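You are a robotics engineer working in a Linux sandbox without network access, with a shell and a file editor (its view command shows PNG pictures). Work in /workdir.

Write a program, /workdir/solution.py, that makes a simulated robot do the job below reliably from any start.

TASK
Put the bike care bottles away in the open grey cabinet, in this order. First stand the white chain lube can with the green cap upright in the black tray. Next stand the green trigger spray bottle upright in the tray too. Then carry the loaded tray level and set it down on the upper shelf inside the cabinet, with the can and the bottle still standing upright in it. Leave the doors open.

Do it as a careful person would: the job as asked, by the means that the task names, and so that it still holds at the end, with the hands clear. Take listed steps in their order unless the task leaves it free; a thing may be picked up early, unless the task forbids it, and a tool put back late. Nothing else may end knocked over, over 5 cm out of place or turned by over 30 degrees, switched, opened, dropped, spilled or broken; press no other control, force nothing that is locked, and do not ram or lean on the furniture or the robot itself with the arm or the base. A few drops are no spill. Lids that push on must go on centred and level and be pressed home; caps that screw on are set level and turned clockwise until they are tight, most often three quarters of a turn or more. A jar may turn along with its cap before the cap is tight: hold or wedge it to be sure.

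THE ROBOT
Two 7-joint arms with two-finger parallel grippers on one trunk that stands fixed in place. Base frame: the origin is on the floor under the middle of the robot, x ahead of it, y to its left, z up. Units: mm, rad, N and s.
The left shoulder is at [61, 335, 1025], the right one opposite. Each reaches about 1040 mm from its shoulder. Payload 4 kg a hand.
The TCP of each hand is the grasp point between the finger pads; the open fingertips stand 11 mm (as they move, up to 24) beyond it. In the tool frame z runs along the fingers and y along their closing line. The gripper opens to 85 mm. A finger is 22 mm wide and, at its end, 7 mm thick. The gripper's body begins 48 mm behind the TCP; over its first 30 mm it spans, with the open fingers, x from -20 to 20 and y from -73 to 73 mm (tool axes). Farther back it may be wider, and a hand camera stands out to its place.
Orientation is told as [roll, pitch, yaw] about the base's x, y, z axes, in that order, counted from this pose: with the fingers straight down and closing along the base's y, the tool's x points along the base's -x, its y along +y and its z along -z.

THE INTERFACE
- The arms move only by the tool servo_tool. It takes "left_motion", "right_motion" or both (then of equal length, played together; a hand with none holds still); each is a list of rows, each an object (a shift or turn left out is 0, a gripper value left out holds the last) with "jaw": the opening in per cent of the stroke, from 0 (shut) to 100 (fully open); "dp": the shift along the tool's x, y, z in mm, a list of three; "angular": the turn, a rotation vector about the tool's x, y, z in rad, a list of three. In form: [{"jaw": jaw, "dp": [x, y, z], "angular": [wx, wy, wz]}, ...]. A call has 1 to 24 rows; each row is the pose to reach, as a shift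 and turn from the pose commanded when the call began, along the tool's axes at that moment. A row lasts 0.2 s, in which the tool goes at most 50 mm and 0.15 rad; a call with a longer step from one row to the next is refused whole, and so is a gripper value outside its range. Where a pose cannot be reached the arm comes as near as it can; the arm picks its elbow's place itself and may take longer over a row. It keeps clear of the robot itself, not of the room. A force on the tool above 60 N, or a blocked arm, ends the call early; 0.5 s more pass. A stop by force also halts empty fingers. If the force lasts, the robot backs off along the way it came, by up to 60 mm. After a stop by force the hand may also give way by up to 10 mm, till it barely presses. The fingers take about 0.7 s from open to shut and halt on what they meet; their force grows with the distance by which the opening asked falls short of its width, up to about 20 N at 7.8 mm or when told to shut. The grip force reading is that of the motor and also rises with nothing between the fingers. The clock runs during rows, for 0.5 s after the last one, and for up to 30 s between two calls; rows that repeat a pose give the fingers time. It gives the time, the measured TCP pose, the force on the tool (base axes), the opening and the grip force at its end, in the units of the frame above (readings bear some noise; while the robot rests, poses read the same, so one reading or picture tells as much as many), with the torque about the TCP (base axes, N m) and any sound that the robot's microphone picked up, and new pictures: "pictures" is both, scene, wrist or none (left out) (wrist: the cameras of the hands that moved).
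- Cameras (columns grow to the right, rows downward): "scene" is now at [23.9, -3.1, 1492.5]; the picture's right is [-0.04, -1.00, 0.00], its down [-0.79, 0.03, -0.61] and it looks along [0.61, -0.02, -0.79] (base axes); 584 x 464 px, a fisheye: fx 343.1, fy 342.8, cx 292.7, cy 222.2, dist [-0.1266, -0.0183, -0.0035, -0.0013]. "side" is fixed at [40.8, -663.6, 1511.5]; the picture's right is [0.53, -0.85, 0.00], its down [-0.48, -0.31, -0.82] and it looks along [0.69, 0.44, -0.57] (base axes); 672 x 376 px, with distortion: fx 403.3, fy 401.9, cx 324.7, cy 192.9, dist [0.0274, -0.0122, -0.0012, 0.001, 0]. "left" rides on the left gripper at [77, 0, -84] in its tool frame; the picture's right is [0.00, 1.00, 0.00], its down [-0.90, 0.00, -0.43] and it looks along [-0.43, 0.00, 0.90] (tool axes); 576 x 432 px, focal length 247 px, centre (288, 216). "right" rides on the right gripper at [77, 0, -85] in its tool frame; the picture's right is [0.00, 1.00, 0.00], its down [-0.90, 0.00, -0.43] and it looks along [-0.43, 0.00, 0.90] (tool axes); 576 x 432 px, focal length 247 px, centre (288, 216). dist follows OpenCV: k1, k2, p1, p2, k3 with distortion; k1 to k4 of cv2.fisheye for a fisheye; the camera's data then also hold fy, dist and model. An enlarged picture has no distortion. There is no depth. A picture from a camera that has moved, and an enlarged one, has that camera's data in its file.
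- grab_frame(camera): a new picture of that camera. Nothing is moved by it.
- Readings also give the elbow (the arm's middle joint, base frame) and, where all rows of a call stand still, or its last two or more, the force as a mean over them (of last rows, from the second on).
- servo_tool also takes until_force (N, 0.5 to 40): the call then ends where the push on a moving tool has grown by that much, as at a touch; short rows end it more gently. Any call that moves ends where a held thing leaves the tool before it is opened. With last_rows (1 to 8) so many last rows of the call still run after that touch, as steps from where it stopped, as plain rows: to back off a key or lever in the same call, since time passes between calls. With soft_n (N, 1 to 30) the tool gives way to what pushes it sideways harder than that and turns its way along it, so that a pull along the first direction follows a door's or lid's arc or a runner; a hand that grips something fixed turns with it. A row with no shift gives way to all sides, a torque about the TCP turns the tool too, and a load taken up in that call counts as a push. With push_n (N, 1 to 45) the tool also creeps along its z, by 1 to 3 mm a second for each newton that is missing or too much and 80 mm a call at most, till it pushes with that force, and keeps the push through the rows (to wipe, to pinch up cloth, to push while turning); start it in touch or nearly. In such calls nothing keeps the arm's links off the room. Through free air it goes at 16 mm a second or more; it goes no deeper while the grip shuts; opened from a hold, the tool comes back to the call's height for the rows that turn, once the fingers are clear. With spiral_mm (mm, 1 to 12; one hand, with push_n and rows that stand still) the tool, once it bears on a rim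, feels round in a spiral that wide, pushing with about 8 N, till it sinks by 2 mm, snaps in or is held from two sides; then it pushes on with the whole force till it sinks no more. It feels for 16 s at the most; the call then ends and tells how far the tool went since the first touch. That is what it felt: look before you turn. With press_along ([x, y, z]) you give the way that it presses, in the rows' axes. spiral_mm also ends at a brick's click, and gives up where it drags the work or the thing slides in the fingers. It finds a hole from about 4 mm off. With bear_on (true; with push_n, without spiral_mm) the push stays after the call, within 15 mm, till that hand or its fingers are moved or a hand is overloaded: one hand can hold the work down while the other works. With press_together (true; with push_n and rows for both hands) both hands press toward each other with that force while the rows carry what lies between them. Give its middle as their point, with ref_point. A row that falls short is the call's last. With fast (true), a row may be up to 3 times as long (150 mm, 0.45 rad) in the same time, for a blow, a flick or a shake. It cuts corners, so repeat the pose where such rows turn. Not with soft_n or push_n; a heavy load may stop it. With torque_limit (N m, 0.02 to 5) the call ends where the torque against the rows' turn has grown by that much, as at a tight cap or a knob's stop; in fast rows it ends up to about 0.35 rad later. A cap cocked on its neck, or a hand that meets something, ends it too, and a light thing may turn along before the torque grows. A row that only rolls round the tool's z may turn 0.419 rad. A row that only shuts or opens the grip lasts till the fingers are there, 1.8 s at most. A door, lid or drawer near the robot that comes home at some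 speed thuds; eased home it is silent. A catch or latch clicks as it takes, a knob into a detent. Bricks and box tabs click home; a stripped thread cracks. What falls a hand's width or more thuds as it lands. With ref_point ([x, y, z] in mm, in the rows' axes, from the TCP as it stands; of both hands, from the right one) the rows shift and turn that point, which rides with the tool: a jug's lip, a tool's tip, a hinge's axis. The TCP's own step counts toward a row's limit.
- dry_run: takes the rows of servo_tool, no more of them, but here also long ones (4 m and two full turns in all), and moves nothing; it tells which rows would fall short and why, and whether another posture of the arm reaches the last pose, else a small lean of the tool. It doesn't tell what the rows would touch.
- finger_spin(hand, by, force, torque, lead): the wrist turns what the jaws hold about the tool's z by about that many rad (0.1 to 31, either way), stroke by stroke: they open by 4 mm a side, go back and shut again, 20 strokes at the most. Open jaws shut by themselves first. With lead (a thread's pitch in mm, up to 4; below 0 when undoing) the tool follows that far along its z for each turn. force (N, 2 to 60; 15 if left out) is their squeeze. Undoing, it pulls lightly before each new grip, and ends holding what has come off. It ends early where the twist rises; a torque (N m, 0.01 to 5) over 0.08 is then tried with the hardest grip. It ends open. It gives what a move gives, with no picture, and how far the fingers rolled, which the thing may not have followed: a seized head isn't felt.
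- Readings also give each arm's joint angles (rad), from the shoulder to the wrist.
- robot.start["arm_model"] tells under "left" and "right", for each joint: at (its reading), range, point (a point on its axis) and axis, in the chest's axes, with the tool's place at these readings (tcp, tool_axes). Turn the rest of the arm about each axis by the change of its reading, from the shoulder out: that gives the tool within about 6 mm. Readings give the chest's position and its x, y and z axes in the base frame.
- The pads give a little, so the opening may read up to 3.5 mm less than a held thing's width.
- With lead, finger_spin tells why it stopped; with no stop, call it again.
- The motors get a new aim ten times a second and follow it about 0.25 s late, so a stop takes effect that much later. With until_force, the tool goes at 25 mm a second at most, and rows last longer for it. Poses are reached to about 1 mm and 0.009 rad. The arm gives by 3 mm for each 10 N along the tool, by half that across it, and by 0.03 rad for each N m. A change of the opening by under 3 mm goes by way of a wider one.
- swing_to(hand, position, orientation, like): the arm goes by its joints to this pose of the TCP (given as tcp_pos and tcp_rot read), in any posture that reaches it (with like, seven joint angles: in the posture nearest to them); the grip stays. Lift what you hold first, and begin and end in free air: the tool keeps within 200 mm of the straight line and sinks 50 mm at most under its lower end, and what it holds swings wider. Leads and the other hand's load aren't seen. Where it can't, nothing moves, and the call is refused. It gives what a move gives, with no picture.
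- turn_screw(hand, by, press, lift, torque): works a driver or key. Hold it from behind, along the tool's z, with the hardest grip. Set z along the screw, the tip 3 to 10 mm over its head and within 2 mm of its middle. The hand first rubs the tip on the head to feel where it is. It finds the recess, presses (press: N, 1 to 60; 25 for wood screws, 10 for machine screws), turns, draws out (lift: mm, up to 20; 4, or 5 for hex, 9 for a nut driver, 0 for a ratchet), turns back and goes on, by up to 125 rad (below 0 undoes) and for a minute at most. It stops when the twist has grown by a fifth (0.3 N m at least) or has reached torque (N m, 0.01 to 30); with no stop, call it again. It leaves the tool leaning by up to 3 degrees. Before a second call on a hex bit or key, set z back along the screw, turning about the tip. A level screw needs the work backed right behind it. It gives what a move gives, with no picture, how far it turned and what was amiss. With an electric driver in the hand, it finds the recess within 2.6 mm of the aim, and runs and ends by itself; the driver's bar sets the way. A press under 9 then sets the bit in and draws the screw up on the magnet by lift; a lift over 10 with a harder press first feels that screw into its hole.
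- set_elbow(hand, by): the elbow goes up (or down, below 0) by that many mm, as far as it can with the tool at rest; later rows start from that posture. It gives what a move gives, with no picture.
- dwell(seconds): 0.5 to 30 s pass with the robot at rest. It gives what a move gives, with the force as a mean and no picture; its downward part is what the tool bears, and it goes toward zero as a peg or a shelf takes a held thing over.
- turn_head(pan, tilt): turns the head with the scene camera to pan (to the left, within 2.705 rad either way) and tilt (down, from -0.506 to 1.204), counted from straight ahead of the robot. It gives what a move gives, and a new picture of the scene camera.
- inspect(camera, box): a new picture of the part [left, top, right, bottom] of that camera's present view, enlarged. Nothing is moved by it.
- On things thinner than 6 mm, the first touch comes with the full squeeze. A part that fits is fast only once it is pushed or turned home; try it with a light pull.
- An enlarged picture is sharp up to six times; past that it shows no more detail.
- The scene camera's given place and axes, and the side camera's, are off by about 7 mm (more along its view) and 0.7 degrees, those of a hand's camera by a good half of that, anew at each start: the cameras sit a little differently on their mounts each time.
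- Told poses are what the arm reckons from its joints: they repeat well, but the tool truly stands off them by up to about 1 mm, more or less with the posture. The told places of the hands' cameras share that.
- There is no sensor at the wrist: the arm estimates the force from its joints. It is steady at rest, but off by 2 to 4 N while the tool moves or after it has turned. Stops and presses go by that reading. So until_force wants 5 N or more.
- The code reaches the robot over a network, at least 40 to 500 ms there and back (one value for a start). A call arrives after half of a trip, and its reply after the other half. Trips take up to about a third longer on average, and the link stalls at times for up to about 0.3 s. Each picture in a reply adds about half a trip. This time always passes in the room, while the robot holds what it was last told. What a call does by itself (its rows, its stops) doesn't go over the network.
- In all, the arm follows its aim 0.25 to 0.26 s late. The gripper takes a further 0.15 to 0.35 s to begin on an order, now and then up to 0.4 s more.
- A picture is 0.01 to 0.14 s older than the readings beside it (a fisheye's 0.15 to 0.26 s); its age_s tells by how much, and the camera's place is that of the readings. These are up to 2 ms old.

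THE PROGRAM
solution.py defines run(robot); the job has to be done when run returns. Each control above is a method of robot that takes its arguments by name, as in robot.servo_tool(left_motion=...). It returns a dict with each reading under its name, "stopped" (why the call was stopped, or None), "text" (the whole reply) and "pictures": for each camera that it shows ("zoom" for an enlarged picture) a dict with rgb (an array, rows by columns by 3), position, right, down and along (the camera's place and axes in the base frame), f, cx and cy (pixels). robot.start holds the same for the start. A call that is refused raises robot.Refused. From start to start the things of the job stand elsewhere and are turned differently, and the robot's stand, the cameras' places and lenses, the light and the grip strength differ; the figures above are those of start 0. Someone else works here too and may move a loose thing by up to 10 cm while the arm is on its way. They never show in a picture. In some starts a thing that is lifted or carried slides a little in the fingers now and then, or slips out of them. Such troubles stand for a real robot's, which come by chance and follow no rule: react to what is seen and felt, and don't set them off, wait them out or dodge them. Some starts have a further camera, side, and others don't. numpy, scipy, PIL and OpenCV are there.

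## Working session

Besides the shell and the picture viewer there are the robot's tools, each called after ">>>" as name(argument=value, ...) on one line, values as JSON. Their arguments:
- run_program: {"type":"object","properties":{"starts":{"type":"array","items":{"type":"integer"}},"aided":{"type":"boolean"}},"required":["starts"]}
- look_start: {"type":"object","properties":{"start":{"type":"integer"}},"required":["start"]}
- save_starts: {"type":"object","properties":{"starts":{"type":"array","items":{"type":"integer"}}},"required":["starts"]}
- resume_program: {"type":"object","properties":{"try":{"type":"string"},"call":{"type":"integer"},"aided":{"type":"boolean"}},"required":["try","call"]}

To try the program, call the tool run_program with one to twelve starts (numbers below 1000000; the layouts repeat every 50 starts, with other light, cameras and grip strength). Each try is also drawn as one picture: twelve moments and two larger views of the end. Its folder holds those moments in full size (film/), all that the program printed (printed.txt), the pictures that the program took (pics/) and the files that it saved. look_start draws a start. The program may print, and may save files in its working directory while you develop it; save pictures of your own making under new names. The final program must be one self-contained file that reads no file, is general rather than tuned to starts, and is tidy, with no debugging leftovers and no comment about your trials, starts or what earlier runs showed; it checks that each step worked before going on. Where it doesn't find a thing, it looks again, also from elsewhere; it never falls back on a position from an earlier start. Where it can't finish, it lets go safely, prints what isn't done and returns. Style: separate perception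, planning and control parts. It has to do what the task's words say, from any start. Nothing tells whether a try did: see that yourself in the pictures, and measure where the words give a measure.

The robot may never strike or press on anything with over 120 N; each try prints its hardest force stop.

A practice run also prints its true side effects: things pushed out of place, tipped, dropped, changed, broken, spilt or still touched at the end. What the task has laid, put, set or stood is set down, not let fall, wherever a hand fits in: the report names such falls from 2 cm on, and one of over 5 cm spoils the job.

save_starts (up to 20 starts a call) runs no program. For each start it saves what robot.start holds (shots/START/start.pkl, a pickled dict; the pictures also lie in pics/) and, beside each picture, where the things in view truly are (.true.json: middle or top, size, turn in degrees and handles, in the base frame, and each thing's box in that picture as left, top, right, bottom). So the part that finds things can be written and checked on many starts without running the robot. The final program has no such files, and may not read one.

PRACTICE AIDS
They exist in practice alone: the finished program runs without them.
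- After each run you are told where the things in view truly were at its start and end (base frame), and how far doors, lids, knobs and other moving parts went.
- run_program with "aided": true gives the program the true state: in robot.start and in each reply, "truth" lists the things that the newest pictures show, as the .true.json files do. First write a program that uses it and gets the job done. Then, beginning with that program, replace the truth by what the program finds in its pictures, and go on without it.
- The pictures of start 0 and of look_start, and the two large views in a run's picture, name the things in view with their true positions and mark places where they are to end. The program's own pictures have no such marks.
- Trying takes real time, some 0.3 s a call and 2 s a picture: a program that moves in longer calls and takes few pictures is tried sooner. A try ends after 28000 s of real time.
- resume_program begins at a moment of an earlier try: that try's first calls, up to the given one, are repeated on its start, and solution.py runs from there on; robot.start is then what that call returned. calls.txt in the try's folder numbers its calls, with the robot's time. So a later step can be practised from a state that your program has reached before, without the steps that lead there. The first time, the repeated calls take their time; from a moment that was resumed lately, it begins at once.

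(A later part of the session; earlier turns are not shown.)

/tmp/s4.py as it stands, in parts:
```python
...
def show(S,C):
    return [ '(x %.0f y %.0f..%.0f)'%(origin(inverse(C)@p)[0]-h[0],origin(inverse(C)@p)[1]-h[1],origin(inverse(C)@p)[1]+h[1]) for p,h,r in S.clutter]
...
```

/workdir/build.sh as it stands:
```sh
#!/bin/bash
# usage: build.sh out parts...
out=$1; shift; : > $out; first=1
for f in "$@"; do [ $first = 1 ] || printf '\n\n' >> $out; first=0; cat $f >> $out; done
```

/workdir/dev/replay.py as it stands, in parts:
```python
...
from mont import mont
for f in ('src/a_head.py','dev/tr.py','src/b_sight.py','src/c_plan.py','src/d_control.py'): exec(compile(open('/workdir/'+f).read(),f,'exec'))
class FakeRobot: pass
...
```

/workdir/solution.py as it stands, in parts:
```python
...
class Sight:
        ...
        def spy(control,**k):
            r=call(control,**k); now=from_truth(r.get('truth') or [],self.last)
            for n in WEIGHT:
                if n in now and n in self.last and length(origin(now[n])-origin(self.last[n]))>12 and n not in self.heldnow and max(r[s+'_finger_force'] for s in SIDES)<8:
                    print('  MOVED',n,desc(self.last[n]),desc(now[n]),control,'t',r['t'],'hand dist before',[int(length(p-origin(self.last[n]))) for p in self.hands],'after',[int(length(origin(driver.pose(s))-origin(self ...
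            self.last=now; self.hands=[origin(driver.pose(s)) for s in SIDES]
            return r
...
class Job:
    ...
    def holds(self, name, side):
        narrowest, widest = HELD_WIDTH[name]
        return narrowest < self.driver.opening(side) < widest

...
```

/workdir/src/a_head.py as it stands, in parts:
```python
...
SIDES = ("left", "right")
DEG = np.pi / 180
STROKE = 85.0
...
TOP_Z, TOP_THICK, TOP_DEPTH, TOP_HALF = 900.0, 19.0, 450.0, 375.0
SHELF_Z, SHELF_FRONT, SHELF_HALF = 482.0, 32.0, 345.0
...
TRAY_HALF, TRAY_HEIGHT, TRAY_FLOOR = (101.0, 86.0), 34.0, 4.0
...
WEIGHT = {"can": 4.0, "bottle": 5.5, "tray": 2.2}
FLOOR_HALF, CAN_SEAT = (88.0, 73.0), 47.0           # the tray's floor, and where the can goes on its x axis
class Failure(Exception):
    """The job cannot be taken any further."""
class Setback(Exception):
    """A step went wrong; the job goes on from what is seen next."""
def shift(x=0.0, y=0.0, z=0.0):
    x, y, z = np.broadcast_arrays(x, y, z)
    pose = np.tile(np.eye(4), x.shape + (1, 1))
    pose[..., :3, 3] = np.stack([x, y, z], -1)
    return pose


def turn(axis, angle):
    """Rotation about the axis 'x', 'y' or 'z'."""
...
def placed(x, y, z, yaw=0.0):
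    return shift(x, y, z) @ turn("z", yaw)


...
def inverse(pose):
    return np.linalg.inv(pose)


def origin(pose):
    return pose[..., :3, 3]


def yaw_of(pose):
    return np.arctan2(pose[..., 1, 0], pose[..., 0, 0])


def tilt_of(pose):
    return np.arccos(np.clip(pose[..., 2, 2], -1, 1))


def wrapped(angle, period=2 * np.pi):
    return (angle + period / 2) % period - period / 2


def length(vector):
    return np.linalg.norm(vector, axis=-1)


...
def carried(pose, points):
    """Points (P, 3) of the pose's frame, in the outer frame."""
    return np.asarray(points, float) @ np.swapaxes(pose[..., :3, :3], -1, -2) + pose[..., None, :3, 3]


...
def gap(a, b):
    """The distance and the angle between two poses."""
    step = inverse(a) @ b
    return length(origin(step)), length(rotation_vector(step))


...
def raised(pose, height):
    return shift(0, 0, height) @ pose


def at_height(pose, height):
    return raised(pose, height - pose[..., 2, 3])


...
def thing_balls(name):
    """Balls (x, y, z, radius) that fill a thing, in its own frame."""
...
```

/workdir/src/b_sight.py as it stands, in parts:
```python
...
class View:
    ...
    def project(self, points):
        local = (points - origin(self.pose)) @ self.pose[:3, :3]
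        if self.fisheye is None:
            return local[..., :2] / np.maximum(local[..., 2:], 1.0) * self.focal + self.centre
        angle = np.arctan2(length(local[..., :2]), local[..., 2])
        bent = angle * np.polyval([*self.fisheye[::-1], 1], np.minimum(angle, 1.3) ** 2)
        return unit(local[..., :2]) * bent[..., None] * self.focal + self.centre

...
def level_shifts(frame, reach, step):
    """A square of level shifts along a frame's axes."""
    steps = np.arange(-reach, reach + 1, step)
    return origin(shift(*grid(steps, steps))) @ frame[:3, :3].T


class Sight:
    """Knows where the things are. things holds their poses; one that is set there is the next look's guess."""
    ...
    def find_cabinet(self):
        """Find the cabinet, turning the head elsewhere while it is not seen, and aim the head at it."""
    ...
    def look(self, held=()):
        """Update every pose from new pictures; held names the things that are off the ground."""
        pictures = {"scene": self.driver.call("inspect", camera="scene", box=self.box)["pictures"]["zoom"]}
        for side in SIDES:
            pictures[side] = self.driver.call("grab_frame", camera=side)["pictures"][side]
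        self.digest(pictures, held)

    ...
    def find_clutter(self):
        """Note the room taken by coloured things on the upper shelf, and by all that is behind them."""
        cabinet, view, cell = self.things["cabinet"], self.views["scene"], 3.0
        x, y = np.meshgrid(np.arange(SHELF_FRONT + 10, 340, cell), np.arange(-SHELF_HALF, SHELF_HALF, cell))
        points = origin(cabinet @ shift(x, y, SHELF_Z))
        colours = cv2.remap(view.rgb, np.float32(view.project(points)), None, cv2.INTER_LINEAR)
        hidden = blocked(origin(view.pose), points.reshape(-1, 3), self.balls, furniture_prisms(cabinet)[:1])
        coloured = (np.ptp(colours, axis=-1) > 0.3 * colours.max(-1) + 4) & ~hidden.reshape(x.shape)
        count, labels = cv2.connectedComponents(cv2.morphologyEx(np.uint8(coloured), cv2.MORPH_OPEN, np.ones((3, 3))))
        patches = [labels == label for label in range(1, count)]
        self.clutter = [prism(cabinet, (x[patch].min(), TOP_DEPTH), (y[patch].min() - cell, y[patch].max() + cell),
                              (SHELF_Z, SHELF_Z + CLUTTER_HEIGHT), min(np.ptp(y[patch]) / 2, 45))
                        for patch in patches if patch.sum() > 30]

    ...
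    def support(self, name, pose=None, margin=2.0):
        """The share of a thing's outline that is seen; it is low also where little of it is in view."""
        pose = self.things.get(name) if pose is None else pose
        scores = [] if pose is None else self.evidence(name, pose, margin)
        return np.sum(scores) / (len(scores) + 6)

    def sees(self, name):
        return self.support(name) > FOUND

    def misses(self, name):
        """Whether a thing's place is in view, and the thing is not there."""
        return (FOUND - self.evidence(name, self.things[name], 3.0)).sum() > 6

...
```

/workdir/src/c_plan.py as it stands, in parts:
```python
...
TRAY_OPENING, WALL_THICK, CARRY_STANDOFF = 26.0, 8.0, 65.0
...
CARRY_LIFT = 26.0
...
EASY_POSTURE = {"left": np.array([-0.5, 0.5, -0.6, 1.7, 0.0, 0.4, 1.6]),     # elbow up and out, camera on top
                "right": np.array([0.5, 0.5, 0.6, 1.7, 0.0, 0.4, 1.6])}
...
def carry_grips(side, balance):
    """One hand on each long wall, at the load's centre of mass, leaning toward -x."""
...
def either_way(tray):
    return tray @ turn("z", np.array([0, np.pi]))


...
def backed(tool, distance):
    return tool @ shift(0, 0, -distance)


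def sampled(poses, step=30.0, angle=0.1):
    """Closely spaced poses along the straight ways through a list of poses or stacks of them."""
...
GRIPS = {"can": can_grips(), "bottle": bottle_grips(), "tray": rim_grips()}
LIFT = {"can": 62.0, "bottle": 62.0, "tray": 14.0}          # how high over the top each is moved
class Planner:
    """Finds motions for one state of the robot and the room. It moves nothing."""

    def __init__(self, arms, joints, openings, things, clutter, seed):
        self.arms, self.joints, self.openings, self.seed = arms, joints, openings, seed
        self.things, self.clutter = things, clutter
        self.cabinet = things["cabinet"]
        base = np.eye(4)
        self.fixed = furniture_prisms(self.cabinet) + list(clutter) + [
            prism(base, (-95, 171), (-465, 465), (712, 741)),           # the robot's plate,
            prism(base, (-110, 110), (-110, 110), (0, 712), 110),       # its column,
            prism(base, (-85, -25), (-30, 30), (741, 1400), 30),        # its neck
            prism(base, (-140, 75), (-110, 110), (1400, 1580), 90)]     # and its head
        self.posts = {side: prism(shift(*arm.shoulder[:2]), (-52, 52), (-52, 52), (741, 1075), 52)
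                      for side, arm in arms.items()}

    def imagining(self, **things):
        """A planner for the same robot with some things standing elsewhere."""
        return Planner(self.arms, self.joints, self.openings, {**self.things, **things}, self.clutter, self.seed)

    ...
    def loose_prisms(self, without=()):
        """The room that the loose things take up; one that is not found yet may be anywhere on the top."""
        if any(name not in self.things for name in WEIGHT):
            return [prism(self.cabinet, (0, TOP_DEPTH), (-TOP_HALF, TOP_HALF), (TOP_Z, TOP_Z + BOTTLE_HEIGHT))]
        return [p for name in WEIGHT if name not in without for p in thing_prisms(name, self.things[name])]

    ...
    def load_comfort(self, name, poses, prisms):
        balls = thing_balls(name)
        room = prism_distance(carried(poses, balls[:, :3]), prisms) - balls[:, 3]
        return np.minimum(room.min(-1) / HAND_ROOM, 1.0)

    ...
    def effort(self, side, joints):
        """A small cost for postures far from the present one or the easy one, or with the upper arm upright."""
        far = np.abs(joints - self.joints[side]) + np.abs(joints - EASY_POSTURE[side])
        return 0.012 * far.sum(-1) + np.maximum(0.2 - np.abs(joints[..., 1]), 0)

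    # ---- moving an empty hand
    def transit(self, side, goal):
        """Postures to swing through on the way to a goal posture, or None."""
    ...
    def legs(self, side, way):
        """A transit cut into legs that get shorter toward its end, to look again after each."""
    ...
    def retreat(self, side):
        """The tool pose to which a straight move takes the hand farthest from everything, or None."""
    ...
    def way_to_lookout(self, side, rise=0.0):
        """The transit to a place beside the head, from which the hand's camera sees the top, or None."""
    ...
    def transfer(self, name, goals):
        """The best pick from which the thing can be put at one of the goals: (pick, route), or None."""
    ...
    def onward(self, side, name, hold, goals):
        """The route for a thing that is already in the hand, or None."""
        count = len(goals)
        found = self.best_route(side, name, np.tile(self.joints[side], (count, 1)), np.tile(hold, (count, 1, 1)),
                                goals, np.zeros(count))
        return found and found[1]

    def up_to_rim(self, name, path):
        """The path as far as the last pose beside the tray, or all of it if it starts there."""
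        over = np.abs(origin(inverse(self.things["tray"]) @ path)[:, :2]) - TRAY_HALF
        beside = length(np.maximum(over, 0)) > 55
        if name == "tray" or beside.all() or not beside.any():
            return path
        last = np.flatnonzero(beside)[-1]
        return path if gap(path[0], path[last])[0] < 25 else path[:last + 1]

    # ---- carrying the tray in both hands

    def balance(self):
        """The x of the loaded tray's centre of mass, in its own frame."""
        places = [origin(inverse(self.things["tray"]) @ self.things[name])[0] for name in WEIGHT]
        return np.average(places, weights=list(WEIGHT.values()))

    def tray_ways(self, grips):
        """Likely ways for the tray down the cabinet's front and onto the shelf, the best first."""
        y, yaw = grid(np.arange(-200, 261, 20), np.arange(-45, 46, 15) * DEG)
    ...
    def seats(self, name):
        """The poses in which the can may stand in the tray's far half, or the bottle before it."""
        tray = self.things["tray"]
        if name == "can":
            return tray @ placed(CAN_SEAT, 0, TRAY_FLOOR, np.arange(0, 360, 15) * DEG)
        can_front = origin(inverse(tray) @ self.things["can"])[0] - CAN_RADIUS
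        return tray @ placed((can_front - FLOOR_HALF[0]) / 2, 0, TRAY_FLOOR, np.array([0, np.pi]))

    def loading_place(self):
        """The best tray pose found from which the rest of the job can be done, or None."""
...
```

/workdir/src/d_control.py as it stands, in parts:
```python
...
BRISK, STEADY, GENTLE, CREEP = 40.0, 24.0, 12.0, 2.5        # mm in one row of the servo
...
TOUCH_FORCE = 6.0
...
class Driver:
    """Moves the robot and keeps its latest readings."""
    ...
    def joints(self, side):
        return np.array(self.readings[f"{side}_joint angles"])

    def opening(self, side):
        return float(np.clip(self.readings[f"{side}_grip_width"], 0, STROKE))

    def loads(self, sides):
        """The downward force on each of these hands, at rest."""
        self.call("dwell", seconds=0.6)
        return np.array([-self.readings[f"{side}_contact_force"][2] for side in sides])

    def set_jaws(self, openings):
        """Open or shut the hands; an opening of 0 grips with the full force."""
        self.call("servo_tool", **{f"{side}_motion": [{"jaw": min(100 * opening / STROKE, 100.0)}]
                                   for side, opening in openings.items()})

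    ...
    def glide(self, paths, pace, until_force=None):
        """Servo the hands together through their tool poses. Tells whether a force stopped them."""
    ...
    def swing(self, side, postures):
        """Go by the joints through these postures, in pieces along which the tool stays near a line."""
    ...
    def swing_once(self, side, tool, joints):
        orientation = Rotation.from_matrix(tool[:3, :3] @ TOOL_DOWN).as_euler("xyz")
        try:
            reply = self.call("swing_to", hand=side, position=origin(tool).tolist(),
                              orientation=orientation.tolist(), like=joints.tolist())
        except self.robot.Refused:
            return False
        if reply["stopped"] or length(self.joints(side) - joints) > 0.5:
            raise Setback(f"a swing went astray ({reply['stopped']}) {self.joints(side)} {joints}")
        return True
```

View /workdir/v/o.png

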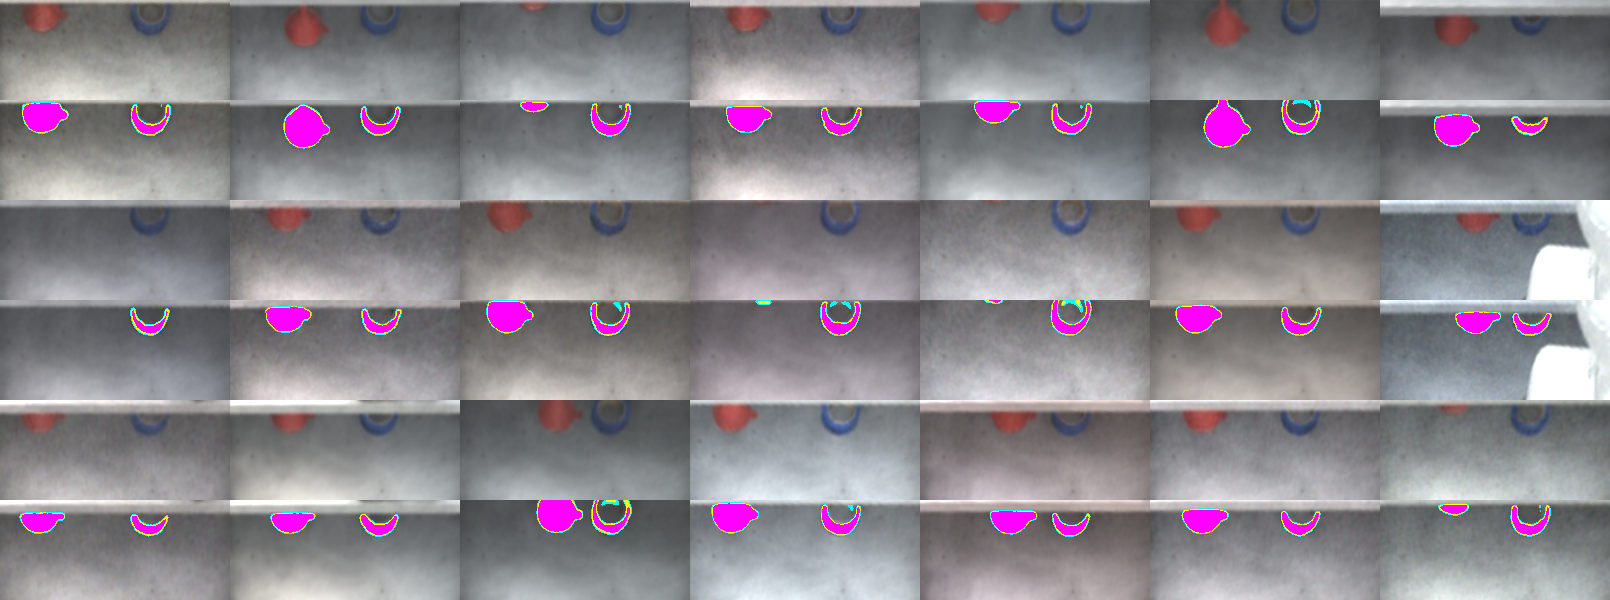

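```bash
cd /workdir && export OMP_NUM_THREADS=1 OPENBLAS_NUM_THREADS=1 && cp -r src /tmp/src_aided && python - <<'E'
s=open('src/b_sight.py').read()
s=s.replace('''        colours = cv2.remap(view.rgb, np.float32(view.project(points)), None, cv2.INTER_LINEAR)
''','''        tints = np.log(cv2.remap(view.rgb, np.float32(view.project(points)), None, cv2.INTER_LINEAR) + 10)
        tints -= tints.mean(-1, keepdims=True)
''')
s=s.replace("coloured = (np.ptp(colours, axis=-1) > 0.3 * colours.max(-1) + 4) & ~hidden.reshape(x.shape)","coloured = (length(tints - np.median(tints, (0, 1))) > 0.19) & ~hidden.reshape(x.shape)")
s=s.replace("(y[patch].min() - cell, y[patch].max() + cell)","(y[patch].min(), y[patch].max())")
open('src/b_sight.py','w').write(s)

s=open('src/d_control.py').read()
a=s.index('    def loads('); b=s.index('    def set_jaws')
s=s[:a]+s[b:]
s=s.replace(''' ({reply['stopped']}) {self.joints(side)} {joints}")''',''' ({reply['stopped']})")''')
open('src/d_control.py','w').write(s)

s=open('src/c_plan.py').read()
s=s.replace('''    def __init__(self, arms, joints, openings, things, clutter, seed):
        self.arms, self.joints, self.openings, self.seed = arms, joints, openings, seed
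''','''    def __init__(self, arms, joints, openings, things, clutter, failed):
        self.arms, self.joints, self.openings = arms, joints, openings
        self.failed, self.seed = failed, len(failed)            # for each setback, the picks that led to it
''')
s=s.replace("{**self.things, **things}, self.clutter, self.seed)","{**self.things, **things}, self.clutter, self.failed)")
s=s.replace('''        """A small cost for postures far from the present one or the easy one, or with the upper arm upright."""
        far = np.abs(joints - self.joints[side]) + np.abs(joints - EASY_POSTURE[side])
        return 0.012 * far.sum(-1) + np.maximum(0.2 - np.abs(joints[..., 1]), 0)
''','''        """A cost for postures far from the present and the easy one, near a failed one, or with upright upper arm."""
        far = np.abs(joints - self.joints[side]) + np.abs(joints - EASY_POSTURE[side])
        tried = sum(np.exp(-length(joints - pick.joints)) for picks in self.failed for pick in picks if pick.side == side)
        return 0.012 * far.sum(-1) + 0.4 * tried + np.maximum(0.2 - np.abs(joints[..., 1]), 0)
''')
s=s.replace('''    # ---- carrying the tray in both hands
''','''    def spot_nearby(self, name):
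        """The held thing's pose above the nearest spot where it can stand, on the top or in the tray."""
        shifts = level_shifts(self.cabinet, 130, 5)
        poses = shift(*shifts.T) @ self.things[name]
        balls, standing = thing_balls(name), at_height(poses, TOP_Z + TRAY_FLOOR)
        foot = balls[balls[:, 2] < 40]
        on_top = np.abs(carried(inverse(self.cabinet) @ standing, foot[:, :3])[..., :2] - [TOP_DEPTH / 2, 0])
        in_tray = np.abs(carried(inverse(self.things["tray"]) @ standing, foot[:, :3])[..., :2])
        inside = (in_tray + foot[:, 3:] < FLOOR_HALF).all((1, 2))
        room = np.where(inside, self.load_comfort(name, standing, self.loose_prisms([name, "tray"])),
                        self.load_comfort(name, standing, self.loose_prisms([name])))
        free = (room > 0.4) & (on_top + foot[:, 3:] < [TOP_DEPTH / 2, TOP_HALF]).all((1, 2))
        return poses[(length(shifts) + 1000 * ~free).argmin()]

    # ---- carrying the tray in both hands
''')
open('src/c_plan.py','w').write(s)
E
cat > src/e_job.py <<'E'
# ======================================================================================
# The job
# ======================================================================================

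MAX_STEPS, MAX_TRIES = 14, 6
TEST_LIFT = 28.0
HELD_WIDTH = {"can": (58, 71), "bottle": (42, 76), "tray": (1.2, 15)}
HIGHEST_HOLD = {"can": 116.0, "bottle": 98.0, "tray": 43.0}     # the TCP's height on a thing that has slid


def shifted(before, after):
    distance, spin = gap(before, after)
    return distance > 14 or spin > 12 * DEG


class Job:
    """Looks, takes the next step that is due, and looks again, until all is done."""

    def __init__(self, robot):
        self.driver = Driver(robot)
        self.sight = Sight(self.driver)
        self.things = self.sight.things
        self.place = None               # where the tray is to be loaded
        self.parked = set()
        self.held, self.holds = None, {}        # the thing in hand, and each holding tool's pose in its frame
        self.picks, self.failed = [], []

    def planner(self):
        return Planner(self.driver.arms, {side: self.driver.joints(side) for side in SIDES},
                       {side: self.driver.opening(side) for side in SIDES},
                       dict(self.things), self.sight.clutter, self.failed)

    # ---- how things stand

    def there(self, *names):
        return all(name in self.things and not self.sight.misses(name) for name in names)

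    def in_tray(self, name):
        """Whether a thing stands upright on the tray's floor."""
        if not self.there(name, "tray"):
            return False
        local = inverse(self.things["tray"]) @ self.things[name]
        return tilt_of(local) < 9 * DEG and (np.abs(origin(local) - [0, 0, TRAY_FLOOR]) < [66, 54, 12]).all()

    def seated(self, name):
        """Whether it also leaves room there for the other thing and for the hands."""
        local = inverse(self.things["tray"]) @ self.things[name]
        x, y, _ = origin(local)
        if name == "can":
            return self.in_tray(name) and x > CAN_SEAT - 9 and abs(y) < 20
        return self.in_tray(name) and x < -20 and abs(y) < 7.5 and abs(wrapped(yaw_of(local), np.pi)) < 20 * DEG

    def tray_in_place(self):
        if self.place is None:
            return False
        step = inverse(self.place) @ self.things["tray"]
        return length(origin(step)) < 14 and abs(wrapped(yaw_of(step), np.pi)) < 6 * DEG

    def shelved(self):
        if "tray" not in self.things:
            return False
        x, y, z = origin(inverse(self.things["cabinet"]) @ self.things["tray"])
        return x > SHELF_FRONT + 60 and abs(y) < SHELF_HALF and abs(z - SHELF_Z) < 15

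    def undone(self):
        steps = [(self.in_tray("can"), "the can is not seen standing in the tray"),
                 (self.in_tray("bottle"), "the bottle is not seen standing in the tray"),
                 (self.shelved() and self.there("tray"), "the tray is not seen on the shelf")]
        return [words for done, words in steps if not done]

    # ---- the steps

    def do(self):
        self.sight.find_cabinet()
        self.sight.look()
        for _ in range(MAX_STEPS):
            self.picks = []
            try:
                self.survey()
                self.next_step()
            except Setback as setback:
                print(f"Setback: {setback}.")
                self.failed.append(self.picks)
                self.let_go()
            if self.shelved():
                return self.withdraw()
        raise Failure("too many steps went wrong")

    def next_step(self):
        tray_empty = not (self.in_tray("can") or self.in_tray("bottle"))
        if tray_empty and not self.tray_in_place():
            self.place = self.planner().loading_place()
            if self.place is None:
                raise Failure("there is no place at which the tray can be loaded")
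            if not self.tray_in_place():
                return self.move("tray", lambda: either_way(self.place))
        for name in ("can", "bottle"):
            if not self.seated(name):
                return self.move(name, lambda: self.planner().seats(name))
        self.carry_tray()

    def survey(self):
        """Take the hands out of the way and find every thing, from other places if need be."""
        for rise in (0.0, 130.0, -70.0):
            for side in SIDES:
                self.park(side, rise)
            self.sight.look()
            unseen = [name for name in WEIGHT if not self.sight.sees(name)]
            if not unseen:
                if abs(yaw_of(inverse(self.things["cabinet"]) @ self.things["tray"])) > np.pi / 2:
                    self.things["tray"] = self.things["tray"] @ turn("z", np.pi)
                return self.sight.find_clutter()
            self.parked.clear()
        raise Failure(f"the {' and the '.join(unseen)} cannot be found standing on the cabinet")

    def park(self, side, rise=0.0):
        if side in self.parked:
            return
        self.step_back(side)
        self.set_opening(side, STROKE)
        way = self.planner().way_to_lookout(side, rise)
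        if way is None:
            raise Setback(f"the {side} hand has no clear way back")
        self.driver.swing(side, way)
        self.parked.add(side)

    def step_back(self, side):
        clear = self.planner().retreat(side)
        if clear is not None and gap(self.driver.pose(side), clear)[0] > 10:
            self.driver.glide({side: [clear]}, STEADY)

    def set_opening(self, side, opening):
        if abs(self.driver.opening(side) - opening) > 1.5:
            self.driver.set_jaws({side: opening})

    def travel(self, pick, opening):
        """Swing a hand to its pick's standoff. False if something has been moved meanwhile."""
        side, before = pick.side, dict(self.things)
        self.picks.append(pick)
        self.parked.discard(side)
        self.set_opening(side, opening)
        way = self.planner().transit(side, pick.joints)
        if way is None:
            raise Setback(f"the {side} hand has no clear way there")
        for leg in self.planner().legs(side, way):
            self.driver.swing(side, leg)
            self.sight.look()
            moved = [name for name in WEIGHT if shifted(before[name], self.things[name]) or not self.there(name)]
            if moved:
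                print(f"The {' and the '.join(moved)} is no longer where it was; planning anew.")
                return False
        return True

    # ---- holding things

    def grip(self, name, sides):
        self.driver.set_jaws(dict.fromkeys(sides, 0.0))
        if not self.gripping(name, sides):
            raise Setback(f"the fingers missed the {name}")
        self.held = name
        self.holds = {side: inverse(self.things[name]) @ self.driver.pose(side) for side in sides}

    def gripping(self, name, sides):
        narrowest, widest = HELD_WIDTH[name]
        return all(narrowest < self.driver.opening(side) < widest for side in sides)

    def convey(self, poses, pace, until_force=None):
        """Take the held thing through these poses. Tells whether a force stopped it."""
        try:
            return self.driver.glide({side: poses @ hold for side, hold in self.holds.items()}, pace, until_force)
        finally:
            side = next(iter(self.holds))
            step = self.driver.pose(side) @ inverse(self.holds[side]) @ inverse(self.things[self.held])
            self.things.update({name: step @ self.things[name] for name in self.aloft()})

    def aloft(self):
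        """The things that move with the hands."""
        return list(WEIGHT) if len(self.holds) == 2 else [self.held]

    def check_hold(self):
        """See how the held thing sits in the fingers now. Returns how far it has slid down since the last check."""
        expected = self.things[self.held][2, 3]
        self.sight.look(self.aloft())
        if not self.there(self.held):
            raise Setback(f"the {self.held} is not seen in the hand")
        self.holds = {side: inverse(self.things[self.held]) @ self.driver.pose(side) for side in self.holds}
        return expected - self.things[self.held][2, 3]

    def touch_down(self, ground):
        """Lower the held thing till it bears on a ground at about this height. Tells whether it does."""
        pose = self.things[self.held]
        return self.convey(at_height(pose, min(pose[2, 3], ground) - 12)[None], CREEP, TOUCH_FORCE)

    def open_hands(self, opening):
        self.driver.set_jaws(dict.fromkeys(self.holds, opening))
        self.held, self.holds = None, {}

    def take(self, name, picks, grips, lift):
        """Grip a thing and lift it a little, once more if it slides in the fingers."""
        sides = [pick.side for pick in picks]
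        self.driver.glide({pick.side: [backed(self.things[name] @ pick.grip, grips.standoff)] for pick in picks}, STEADY)
        for _ in range(MAX_TRIES):
            ground = self.things[name][2, 3]
            self.driver.glide({pick.side: [self.things[name] @ pick.grip] for pick in picks}, GENTLE)
            self.grip(name, sides)
            self.convey(raised(self.things[name], lift)[None], GENTLE)
            if self.check_hold() < (5 if name == "tray" else 10) and self.gripping(name, sides):
                return
            print(f"The {name} slid in the fingers; gripping it again.")
            self.touch_down(ground)
            self.open_hands(grips.opening)
            self.sight.look()
        raise Setback(f"the {name} keeps sliding in the fingers")

    def release(self, grips):
        sides = list(self.holds)
        self.open_hands(grips.opening)
        self.driver.glide({side: [backed(self.driver.pose(side), grips.standoff)] for side in sides}, GENTLE)

    def let_go(self):
        """Set down whatever is still held at a free spot, and open the hands."""
        if self.held and self.gripping(self.held, self.holds):
            if self.things[self.held][2, 3] > TOP_Z + 10:
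                self.convey(self.planner().spot_nearby(self.held)[None], GENTLE)
            if not self.touch_down(TOP_Z if self.things[self.held][2, 3] > TOP_Z - 20 else SHELF_Z):
                raise Failure(f"the {self.held} cannot be set down")
        self.held, self.holds = None, {}
        for side in set(SIDES) - self.parked:
            self.set_opening(side, STROKE if self.driver.opening(side) > 40 else TRAY_OPENING)
        self.sight.look()

    # ---- one thing in one hand

    def move(self, name, goals):
        """Pick a thing up and stand it at one of the poses that goals() gives."""
        plan = self.planner().transfer(name, goals())
        if not plan:
            raise Setback(f"no grip is found by which to move the {name}")
        pick, grips = plan[0], GRIPS[name]
        if not self.travel(pick, grips.opening):
            return
        self.take(name, [pick], grips, min(TEST_LIFT, LIFT[name]))
        ground = goals()[0, 2, 3]
        for _ in range(MAX_TRIES):
            self.bring(name, pick.side, goals)
            self.touch_down(ground)
            self.check_hold()
            if self.things[name][2, 3] < ground + 7 and tilt_of(self.things[name]) < 8 * DEG:
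                return self.release(grips)
        raise Setback(f"the {name} does not come to stand")

    def bring(self, name, side, goals):
        """Take the held thing to above its goal, checking the hold before the tray's rim and at the end."""
        for _ in range(MAX_TRIES):
            route = self.planner().onward(side, name, self.holds[side], goals())
            if not route:
                raise Setback(f"there is no way on with the {name}")
            distance, spin = gap(self.things[name], route.poses[-2])
            if distance < 2.5 and spin < 2.5 * DEG:
                return
            self.convey(self.planner().up_to_rim(name, sampled(route.poses[:-1], 15.0)), STEADY)
            self.check_hold()
            if origin(self.holds[side])[2] > HIGHEST_HOLD[name] or not self.gripping(name, [side]):
                if length((origin(self.things[name]) - origin(route.poses[-1]))[:2]) < 8:
                    return
                raise Setback(f"the {name} is slipping out of the fingers")

    # ---- the loaded tray in both hands

    def carry_tray(self):
        carry = self.planner().carry()
        if not carry:
            raise Setback("no way is found for the tray")
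        if not all(self.travel(pick, TRAY_OPENING) for pick in carry.picks.values()):
            return
        grips = carry_grips("left", 0.0)
        self.take("tray", list(carry.picks.values()), grips, CARRY_LIFT)
        start = self.things["tray"]
        level = placed(*origin(start), yaw_of(start))
        self.holds = {side: inverse(level) @ self.driver.pose(side) for side in SIDES}
        self.things["tray"] = level
        trays = sampled([at_height(level, TOP_Z + CARRY_LIFT), *carry.route.poses[2:-1]])
        try:
            self.convey(trays, STEADY)
        except Setback:
            reached = gap(self.things["tray"], trays)[0].argmin()
            self.convey(trays[max(reached - 1, 0)::-1], STEADY)
            raise
        if not self.touch_down(SHELF_Z):
            raise Setback("the tray does not come to bear on the shelf")
        self.release(grips)

    def withdraw(self):
        """Take both hands away from the tray, and see that all stands as it should."""
        self.sight.look()
        for side in SIDES:
            self.step_back(side)
        self.sight.look()


def run(robot):
    job = Job(robot)
    try:
        job.do()
    except (Failure, Setback) as reason:
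        print(f"Stopping: {reason}.")
    undone = job.undone()
    print(f"Not done: {'; '.join(undone)}." if undone else "The loaded tray stands on the upper shelf.")
E
cat > dev/spy.py <<'E'
# dev only: records looks and logs
import pickle,time
np.set_printoptions(precision=1,suppress=True,linewidth=200)
def desc(T,C=np.eye(4)):
    T=inverse(C)@T; return '(%.0f %.0f %.0f %.0f t%.0f)'%(*origin(T),yaw_of(T)/DEG,tilt_of(T)/DEG)
LOG=[]
def log(*a):
    open('log.txt','a').write(' '.join(map(str,a))+'\n')
_digest=Sight.digest
def digest(self,pictures,held):
    d=self.driver; guess=dict(self.things); t=time.process_time()
    before=dict(known=dict(self.known),cov=self.covariance.copy(),mounts=dict(self.mounts),pads=set(self.pads_found))
    _digest(self,pictures,held); LOG.append(0); C=self.things['cabinet']
    pics={c:{**p,'rgb':cv2.imencode('.jpg',p['rgb'],[cv2.IMWRITE_JPEG_QUALITY,97,cv2.IMWRITE_JPEG_SAMPLING_FACTOR,cv2.IMWRITE_JPEG_SAMPLING_FACTOR_444])[1]} for c,p in pictures.items()}
    pickle.dump(dict(pics=pics,guess=guess,after=dict(self.things),held=list(held),before=before,clutter=self.clutter,readings={k:v for k,v in d.readings.items() if k not in('pictures','text','truth')}),open('look%03d.pkl'%len(LOG),'wb'))
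    log('%3d t%.0f %.1fs'%(len(LOG),d.readings['t'],time.process_time()-t),'w %.0f %.0f'%(d.opening('left'),d.opening('right')),*['%s%s%s %.2f'%(n[:3],'*' if n in held else '',desc(self.things[n],C if n!='cabinet' else np.eye(4)),self.support(n)) for n in self.things])
Sight.digest=digest
def wrap(cls,name,show=lambda a,r:''):
    f=getattr(cls,name)
    def g(self,*a,**k):
        if cls is Job: log('>',name,*[x for x in a if isinstance(x,str)])
        t=time.process_time(); r=f(self,*a,**k)
        if cls is not Job: log('  ',name,'%.1fs'%(time.process_time()-t),show(self,a,r))
        return r
    setattr(cls,name,g)
for n in('survey','move','take','carry_tray','let_go','withdraw','release'): wrap(Job,n)
wrap(Planner,'loading_place',lambda s,a,r: r is not None and desc(r,s.cabinet))
wrap(Planner,'carry',lambda s,a,r: r and ('%.2f'%r.route.comfort,desc(r.route.poses[-1],s.cabinet)))
wrap(Planner,'transfer',lambda s,a,r: r and (a[0],r[0].side,'%.2f'%r[1].comfort))
_print=print
def print(*a): _print(*a); log('!!',*a)
_check=Job.check_hold
def check(self):
    r=_check(self)
    if abs(r)>4: print('   slid',self.held,'%.0f'%r,'look',len(LOG))
    return r
Job.check_hold=check
_call=Driver.call
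def call(self,control,**k):
    r=_call(self,control,**k)
    if r.get('stopped') and not k.get('until_force'): log('   stopped',control,r['stopped'])
    if 'thud' in r['text'] or 'sound' in r['text']: log('   sound',[l for l in r['text'].split('\n') if 'thud' in l or 'sound' in l])
    return r
Driver.call=call
E
cat > mk.sh <<'E'
#!/bin/bash
# mk.sh [final]
cd /workdir; P="src/a_head.py src/b_sight.py src/c_plan.py src/d_control.py src/e_job.py"
if [ "$1" = final ]; then ./build.sh solution.py $P; else ./build.sh solution.py $P dev/spy.py; fi
python -c "import ast;ast.parse(open('solution.py').read())" && python -m pyflakes solution.py 2>/dev/null | head
E
chmod +x mk.sh; ./mk.sh; python -c "import solution"; df -h /workdir | tail -1
```

```text
/dev/vda        252G  2.5G   79G   3% /
```

>>> run_program(starts=[50,53])

```text
start 50: the program ran to its end; ended at 667 s after 429 calls; force stops 0; side effects: none; picture: runs/017_start50/film.png
truly, at the start (base frame, mm): chain lube can middle [851.0, -21.0, 981.0], turned -170.0 degrees; gear tray top [637.0, -148.0, 903.0], turned 110.0 degrees; bike cleaner bottle middle [875.0, -400.0, 1012.0], turned -172.0 degrees; gear tray middle [637.0, -148.0, 917.0], turned 110.0 degrees; top garage cabinet shelf top [777.0, -120.0, 482.0], turned -90.0 degrees
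truly, at the end (base frame, mm): chain lube can middle [682.0, -134.0, 985.0], turned -173.0 degrees; gear tray top [637.0, -148.0, 903.0], turned 110.0 degrees; bike cleaner bottle middle [612.0, -159.0, 1016.0], turned -163.0 degrees; gear tray middle [637.0, -148.0, 917.0], turned 110.0 degrees; top garage cabinet shelf top [777.0, -120.0, 482.0], turned -90.0 degrees; bike cleaner bottle trigger middle [641.0, -151.0, 1084.0], turned to -0.0 degrees (shut 0.0, open 20.0); lid middle [682.0, -134.0, 1057.0], turned -173.0 degrees
truly, parts that move: bike cleaner bottle trigger turns from 0 (shut) to 20 (open) degrees: -0 at the start, -0 to -0 on the way, -0 at the end; top tool cabinet drawer slides from 0 (shut) to 375 (open) mm: 0 at the start, 0 to 0 on the way, 0 at the end; second tool cabinet drawer slides from 0 (shut) to 375 (open) mm: 0 at the start, 0 to 0 on the way, 0 at the end
The can is no longer where it was; planning anew.
   slid bottle 28 look 17
The bottle slid in the fingers; gripping it again.
Setback: there is no way on with the bottle.
Setback: a swing went astray (None).
Setback: the right hand has no clear way there.
Setback: the right hand has no clear way there.
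Setback: the right hand has no clear way there.
Setback: the right hand has no clear way there.
Setback: the right hand has no clear way there.
Setback: the right hand has no clear way there.
Setback: the right hand has no clear way there.
Setback: the right hand has no clear way there.
Setback: the right hand has no clear way there.
Stopping: too many steps went wrong.
Not done: the tray is not seen on the shelf.

start 53: the program ran to its end; ended at 286 s after 187 calls; force stops 0; side effects: none; picture: runs/017_start53/film.png
truly, at the start (base frame, mm): chain lube can middle [799.0, 163.0, 981.0], turned -65.0 degrees; gear tray top [771.0, -84.0, 903.0], turned -53.0 degrees; bike cleaner bottle middle [885.0, -343.0, 1012.0], turned 125.0 degrees; gear tray middle [771.0, -84.0, 917.0], turned -53.0 degrees; top garage cabinet shelf top [777.0, -120.0, 482.0], turned -90.0 degrees
truly, at the end (base frame, mm): chain lube can middle [733.0, 33.0, 567.0], turned -74.0 degrees; gear tray top [686.0, 25.0, 485.0], turned -80.0 degrees; bike cleaner bottle middle [657.0, 19.0, 598.0], turned -167.0 degrees; gear tray middle [686.0, 25.0, 499.0], turned -80.0 degrees; top garage cabinet shelf top [777.0, -120.0, 482.0], turned -90.0 degrees; bike cleaner bottle trigger middle [687.0, 26.0, 666.0], turned to -0.0 degrees (shut 0.0, open 20.0); lid middle [733.0, 33.0, 639.0], turned -74.0 degrees; left garage cabinet door middle [369.0, 265.0, 470.0], turned to 105.0 degrees (shut 0.0, open 105.0); masking tape middle [826.0, -224.0, 494.0], turned -88.0 degrees; funnel middle [887.0, -7.0, 544.0], turned -96.0 degrees
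truly, parts that move: bike cleaner bottle trigger turns from 0 (shut) to 20 (open) degrees: -0 at the start, -0 to -0 on the way, -0 at the end; left garage cabinet door turns from 0 (shut) to 105 (open) degrees: 105 at the start, 105 to 105 on the way, 105 at the end
The loaded tray stands on the upper shelf.
```

```bash
cd /workdir && ls runs/017_start50 | head -5; cut -c1-200 runs/017_start50/log.txt | head -75
```

```text
calls.txt
film
film.png
log.txt
look001.pkl
  1 t3 5.2s w 85 85 cab(537 -121 -0 -0 t0) 0.92 tra(98 -29 900 20 t0) 0.97 can(313 99 900 -4 t0) 0.58
> survey
  2 t23 2.9s w 85 85 cab(538 -118 -0 -0 t0) 0.92 tra(99 -30 900 20 t0) 0.96 can(313 97 900 -8 t0) 0.96 bot(329 -282 900 11 t0) 0.89
   transfer 0.6s ('can', 'left', '1.00')
   transfer 0.2s ('bottle', 'right', '1.00')
   carry 2.8s ('0.68', '(146 155 482 10 t0)')
   loading_place 3.7s (99 -30 900 20 t0)
> move can
   transfer 0.6s ('can', 'left', '1.00')
  3 t35 0.3s w 85 85 cab(538 -118 -0 -0 t0) 0.94 tra(100 -30 900 20 t0) 0.88 can(313 97 900 -18 t0) 0.97 bot(330 -282 900 11 t0) 0.90
  4 t38 0.3s w 85 85 cab(538 -118 -0 -0 t0) 0.95 tra(100 -30 900 20 t0) 0.89 can(313 97 900 -20 t0) 0.96 bot(329 -282 900 11 t0) 0.90
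!! The can is no longer where it was; planning anew.
> survey
  5 t44 0.3s w 85 85 cab(538 -118 -0 -0 t0) 0.92 tra(100 -30 900 20 t0) 0.96 can(314 97 900 -25 t0) 0.97 bot(329 -282 900 11 t0) 0.88
> move can
   transfer 0.8s ('can', 'left', '1.00')
  6 t49 0.3s w 85 85 cab(538 -118 -0 -0 t0) 0.94 tra(100 -30 900 20 t0) 0.88 can(313 97 900 -25 t0) 0.96 bot(329 -282 900 11 t0) 0.89
  7 t51 0.3s w 85 85 cab(538 -118 -0 -0 t0) 0.94 tra(99 -30 900 20 t0) 0.90 can(313 97 900 -23 t0) 0.97 bot(329 -282 900 11 t0) 0.89
  8 t54 0.3s w 85 85 cab(538 -118 -0 -0 t0) 0.95 tra(100 -31 900 20 t0) 0.88 can(313 97 900 -23 t0) 0.96 bot(329 -282 900 11 t0) 0.89
> take can
  9 t62 0.3s w 65 85 cab(538 -118 -0 -0 t0) 0.95 tra(100 -31 900 20 t0) 0.93 can*(313 97 927 -22 t1) 0.95 bot(329 -282 900 11 t0) 0.85
 10 t65 0.3s w 65 85 cab(538 -118 -0 -0 t0) 0.94 tra(100 -31 900 20 t0) 0.89 can*(245 53 962 -21 t1) 0.95 bot(329 -282 900 11 t0) 0.72
 11 t68 0.4s w 65 85 cab(538 -118 0 0 t0) 0.95 tra(99 -31 900 20 t0) 0.88 can*(143 -15 961 -26 t0) 0.96 bot(329 -282 900 11 t0) 0.87
 12 t76 0.3s w 65 85 cab(538 -119 0 0 t0) 0.92 tra(99 -31 900 20 t0) 0.86 can*(143 -15 904 -26 t0) 0.95 bot(330 -282 900 11 t0) 0.88
> release
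> survey
 13 t89 0.3s w 85 85 cab(538 -119 0 -0 t0) 0.91 tra(99 -31 900 20 t0) 0.95 can(145 -15 904 8 t0) 0.93 bot(329 -282 900 11 t0) 0.87
> move bottle
   transfer 0.3s ('bottle', 'right', '1.00')
 14 t94 0.3s w 85 85 cab(538 -119 0 -0 t0) 0.89 tra(99 -30 900 20 t0) 0.94 can(146 -15 904 5 t0) 0.89 bot(329 -282 901 9 t0) 0.84
 15 t97 0.2s w 85 85 cab(538 -119 -0 -0 t0) 0.88 tra(100 -30 900 20 t0) 0.94 can(144 -15 904 3 t0) 0.89 bot(329 -282 901 8 t0) 0.85
 16 t99 0.4s w 85 85 cab(539 -119 -0 -0 t0) 0.89 tra(100 -30 900 20 t0) 0.94 can(145 -15 904 3 t0) 0.90 bot(328 -281 901 8 t0) 0.86
> take bottle
 17 t109 0.2s w 85 48 cab(539 -119 -0 -0 t0) 0.86 tra(99 -30 900 20 t0) 0.94 can(145 -16 904 2 t0) 0.93 bot*(327 -281 901 25 t0) 0.87
!!    slid bottle 28 look 17
!! The bottle slid in the fingers; gripping it again.
 18 t113 0.2s w 85 85 cab(539 -119 -0 -0 t0) 0.86 tra(99 -30 900 20 t0) 0.95 can(145 -16 904 0 t0) 0.94 bot(327 -282 900 25 t0) 0.90
 19 t120 0.3s w 85 62 cab(539 -119 -0 -0 t0) 0.88 tra(100 -30 900 20 t0) 0.93 can(145 -16 904 -0 t0) 0.94 bot*(327 -282 928 26 t0) 0.88
!! Setback: there is no way on with the bottle.
> let_go
 20 t127 0.3s w 85 85 cab(539 -118 -0 -0 t0) 0.84 tra(100 -30 900 20 t0) 0.94 can(145 -16 904 -1 t0) 0.91 bot(327 -281 900 25 t0) 0.88
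> survey
 21 t136 0.2s w 85 85 cab(539 -118 -0 -0 t0) 0.90 tra(99 -30 900 20 t0) 0.96 can(145 -15 904 2 t0) 0.92 bot(328 -281 900 26 t0) 0.87
> move bottle
   transfer 0.3s ('bottle', 'right', '1.00')
 22 t142 0.3s w 85 85 cab(539 -118 -0 -0 t0) 0.88 tra(99 -30 900 20 t0) 0.94 can(144 -15 904 2 t0) 0.90 bot(328 -281 900 27 t0) 0.90
 23 t145 0.3s w 85 85 cab(539 -118 -0 -0 t0) 0.88 tra(99 -30 900 20 t0) 0.93 can(145 -15 904 4 t0) 0.88 bot(327 -281 900 27 t0) 0.89
 24 t150 0.3s w 85 85 cab(539 -118 -0 -0 t0) 0.88 tra(99 -29 900 20 t0) 0.95 can(145 -15 904 4 t0) 0.91 bot(327 -280 900 27 t0) 0.89
> take bottle
 25 t158 0.3s w 85 67 cab(539 -118 -0 -0 t0) 0.87 tra(99 -30 900 20 t0) 0.95 can(144 -15 904 4 t0) 0.94 bot*(329 -279 929 22 t1) 0.82
 26 t163 0.3s w 85 67 cab(540 -118 -0 -0 t0) 0.88 tra(99 -30 900 20 t0) 0.92 can(144 -15 904 6 t0) 0.95 bot*(102 -186 962 21 t1) 0.84
 27 t166 0.5s w 85 65 cab(540 -118 -0 -0 t0) 0.86 tra(98 -28 900 20 t0) 0.89 can(143 -14 904 3 t0) 0.95 bot*(66 -43 961 17 t0) 0.82
 28 t169 0.4s w 85 65 cab(540 -118 -0 -0 t0) 0.88 tra(99 -28 900 20 t0) 0.87 can(143 -14 904 1 t0) 0.95 bot*(63 -41 963 20 t0) 0.80
 29 t177 0.3s w 85 64 cab(540 -118 -0 -0 t0) 0.86 tra(99 -28 900 21 t0) 0.92 can(143 -14 904 -1 t0) 0.93 bot*(62 -42 905 19 t0) 0.84
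> release
> survey
!! Setback: a swing went astray (None).
> let_go
 30 t193 0.2s w 85 85 cab(540 -118 -0 -0 t0) 0.89 tra(98 -28 900 20 t0) 0.96 can(144 -14 904 -3 t0) 0.92 bot(65 -41 904 18 t0) 0.88
> survey
 31 t210 0.3s w 85 85 cab(540 -118 -0 -0 t0) 0.91 tra(98 -29 900 20 t0) 0.97 can(143 -14 904 -3 t0) 0.94 bot(65 -42 904 18 t0) 0.86
> carry_tray
   carry 8.9s ('0.68', '(146 110 482 10 t0)')
 32 t234 0.2s w 26 85 cab(540 -119 -0 -0 t0) 0.94 tra(98 -29 900 20 t0) 0.93 can(143 -14 904 -6 t0) 0.89 bot(66 -42 904 18 t0) 0.81
 33 t236 0.2s w 26 85 cab(540 -119 -0 -0 t0) 0.93 tra(98 -30 900 20 t0) 0.94 can(142 -14 904 -7 t0) 0.89 bot(64 -42 904 18 t0) 0.78
 34 t239 0.3s w 26 85 cab(540 -119 -0 -0 t0) 0.93 tra(98 -29 900 20 t0) 0.88 can(142 -14 904 -7 t0) 0.89 bot(63 -43 904 19 t0) 0.80
!! Setback: the right hand has no clear way there.
> let_go
 35 t242 0.2s w 26 26 cab(539 -119 -0 -0 t0) 0.94 tra(98 -28 900 20 t0) 0.87 can(142 -14 904 -4 t0) 0.90 bot(64 -42 904 18 t0) 0.82
> survey
 36 t260 0.3s w 85 85 cab(539 -119 -0 -0 t0) 0.91 tra(98 -29 900 20 t0) 0.97 can(142 -14 904 -5 t0) 0.93 bot(65 -42 904 18 t0) 0.87
> carry_tray
   carry 10.8s ('0.49', '(156 20 482 -20 t0)')
 37 t287 0.3s w 26 85 cab(539 -119 -0 -0 t0) 0.91 tra(98 -29 900 20 t0) 0.95 can(143 -14 904 -8 t0) 0.87 bot(65 -42 904 18 t0) 0.81
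 38 t289 0.3s w 26 85 cab(539 -119 -0 -0 t0) 0.93 tra(98 -29 900 20 t0) 0.92 can(142 -14 904 -9 t0) 0.84 bot(65 -42 904 18 t0) 0.78
```

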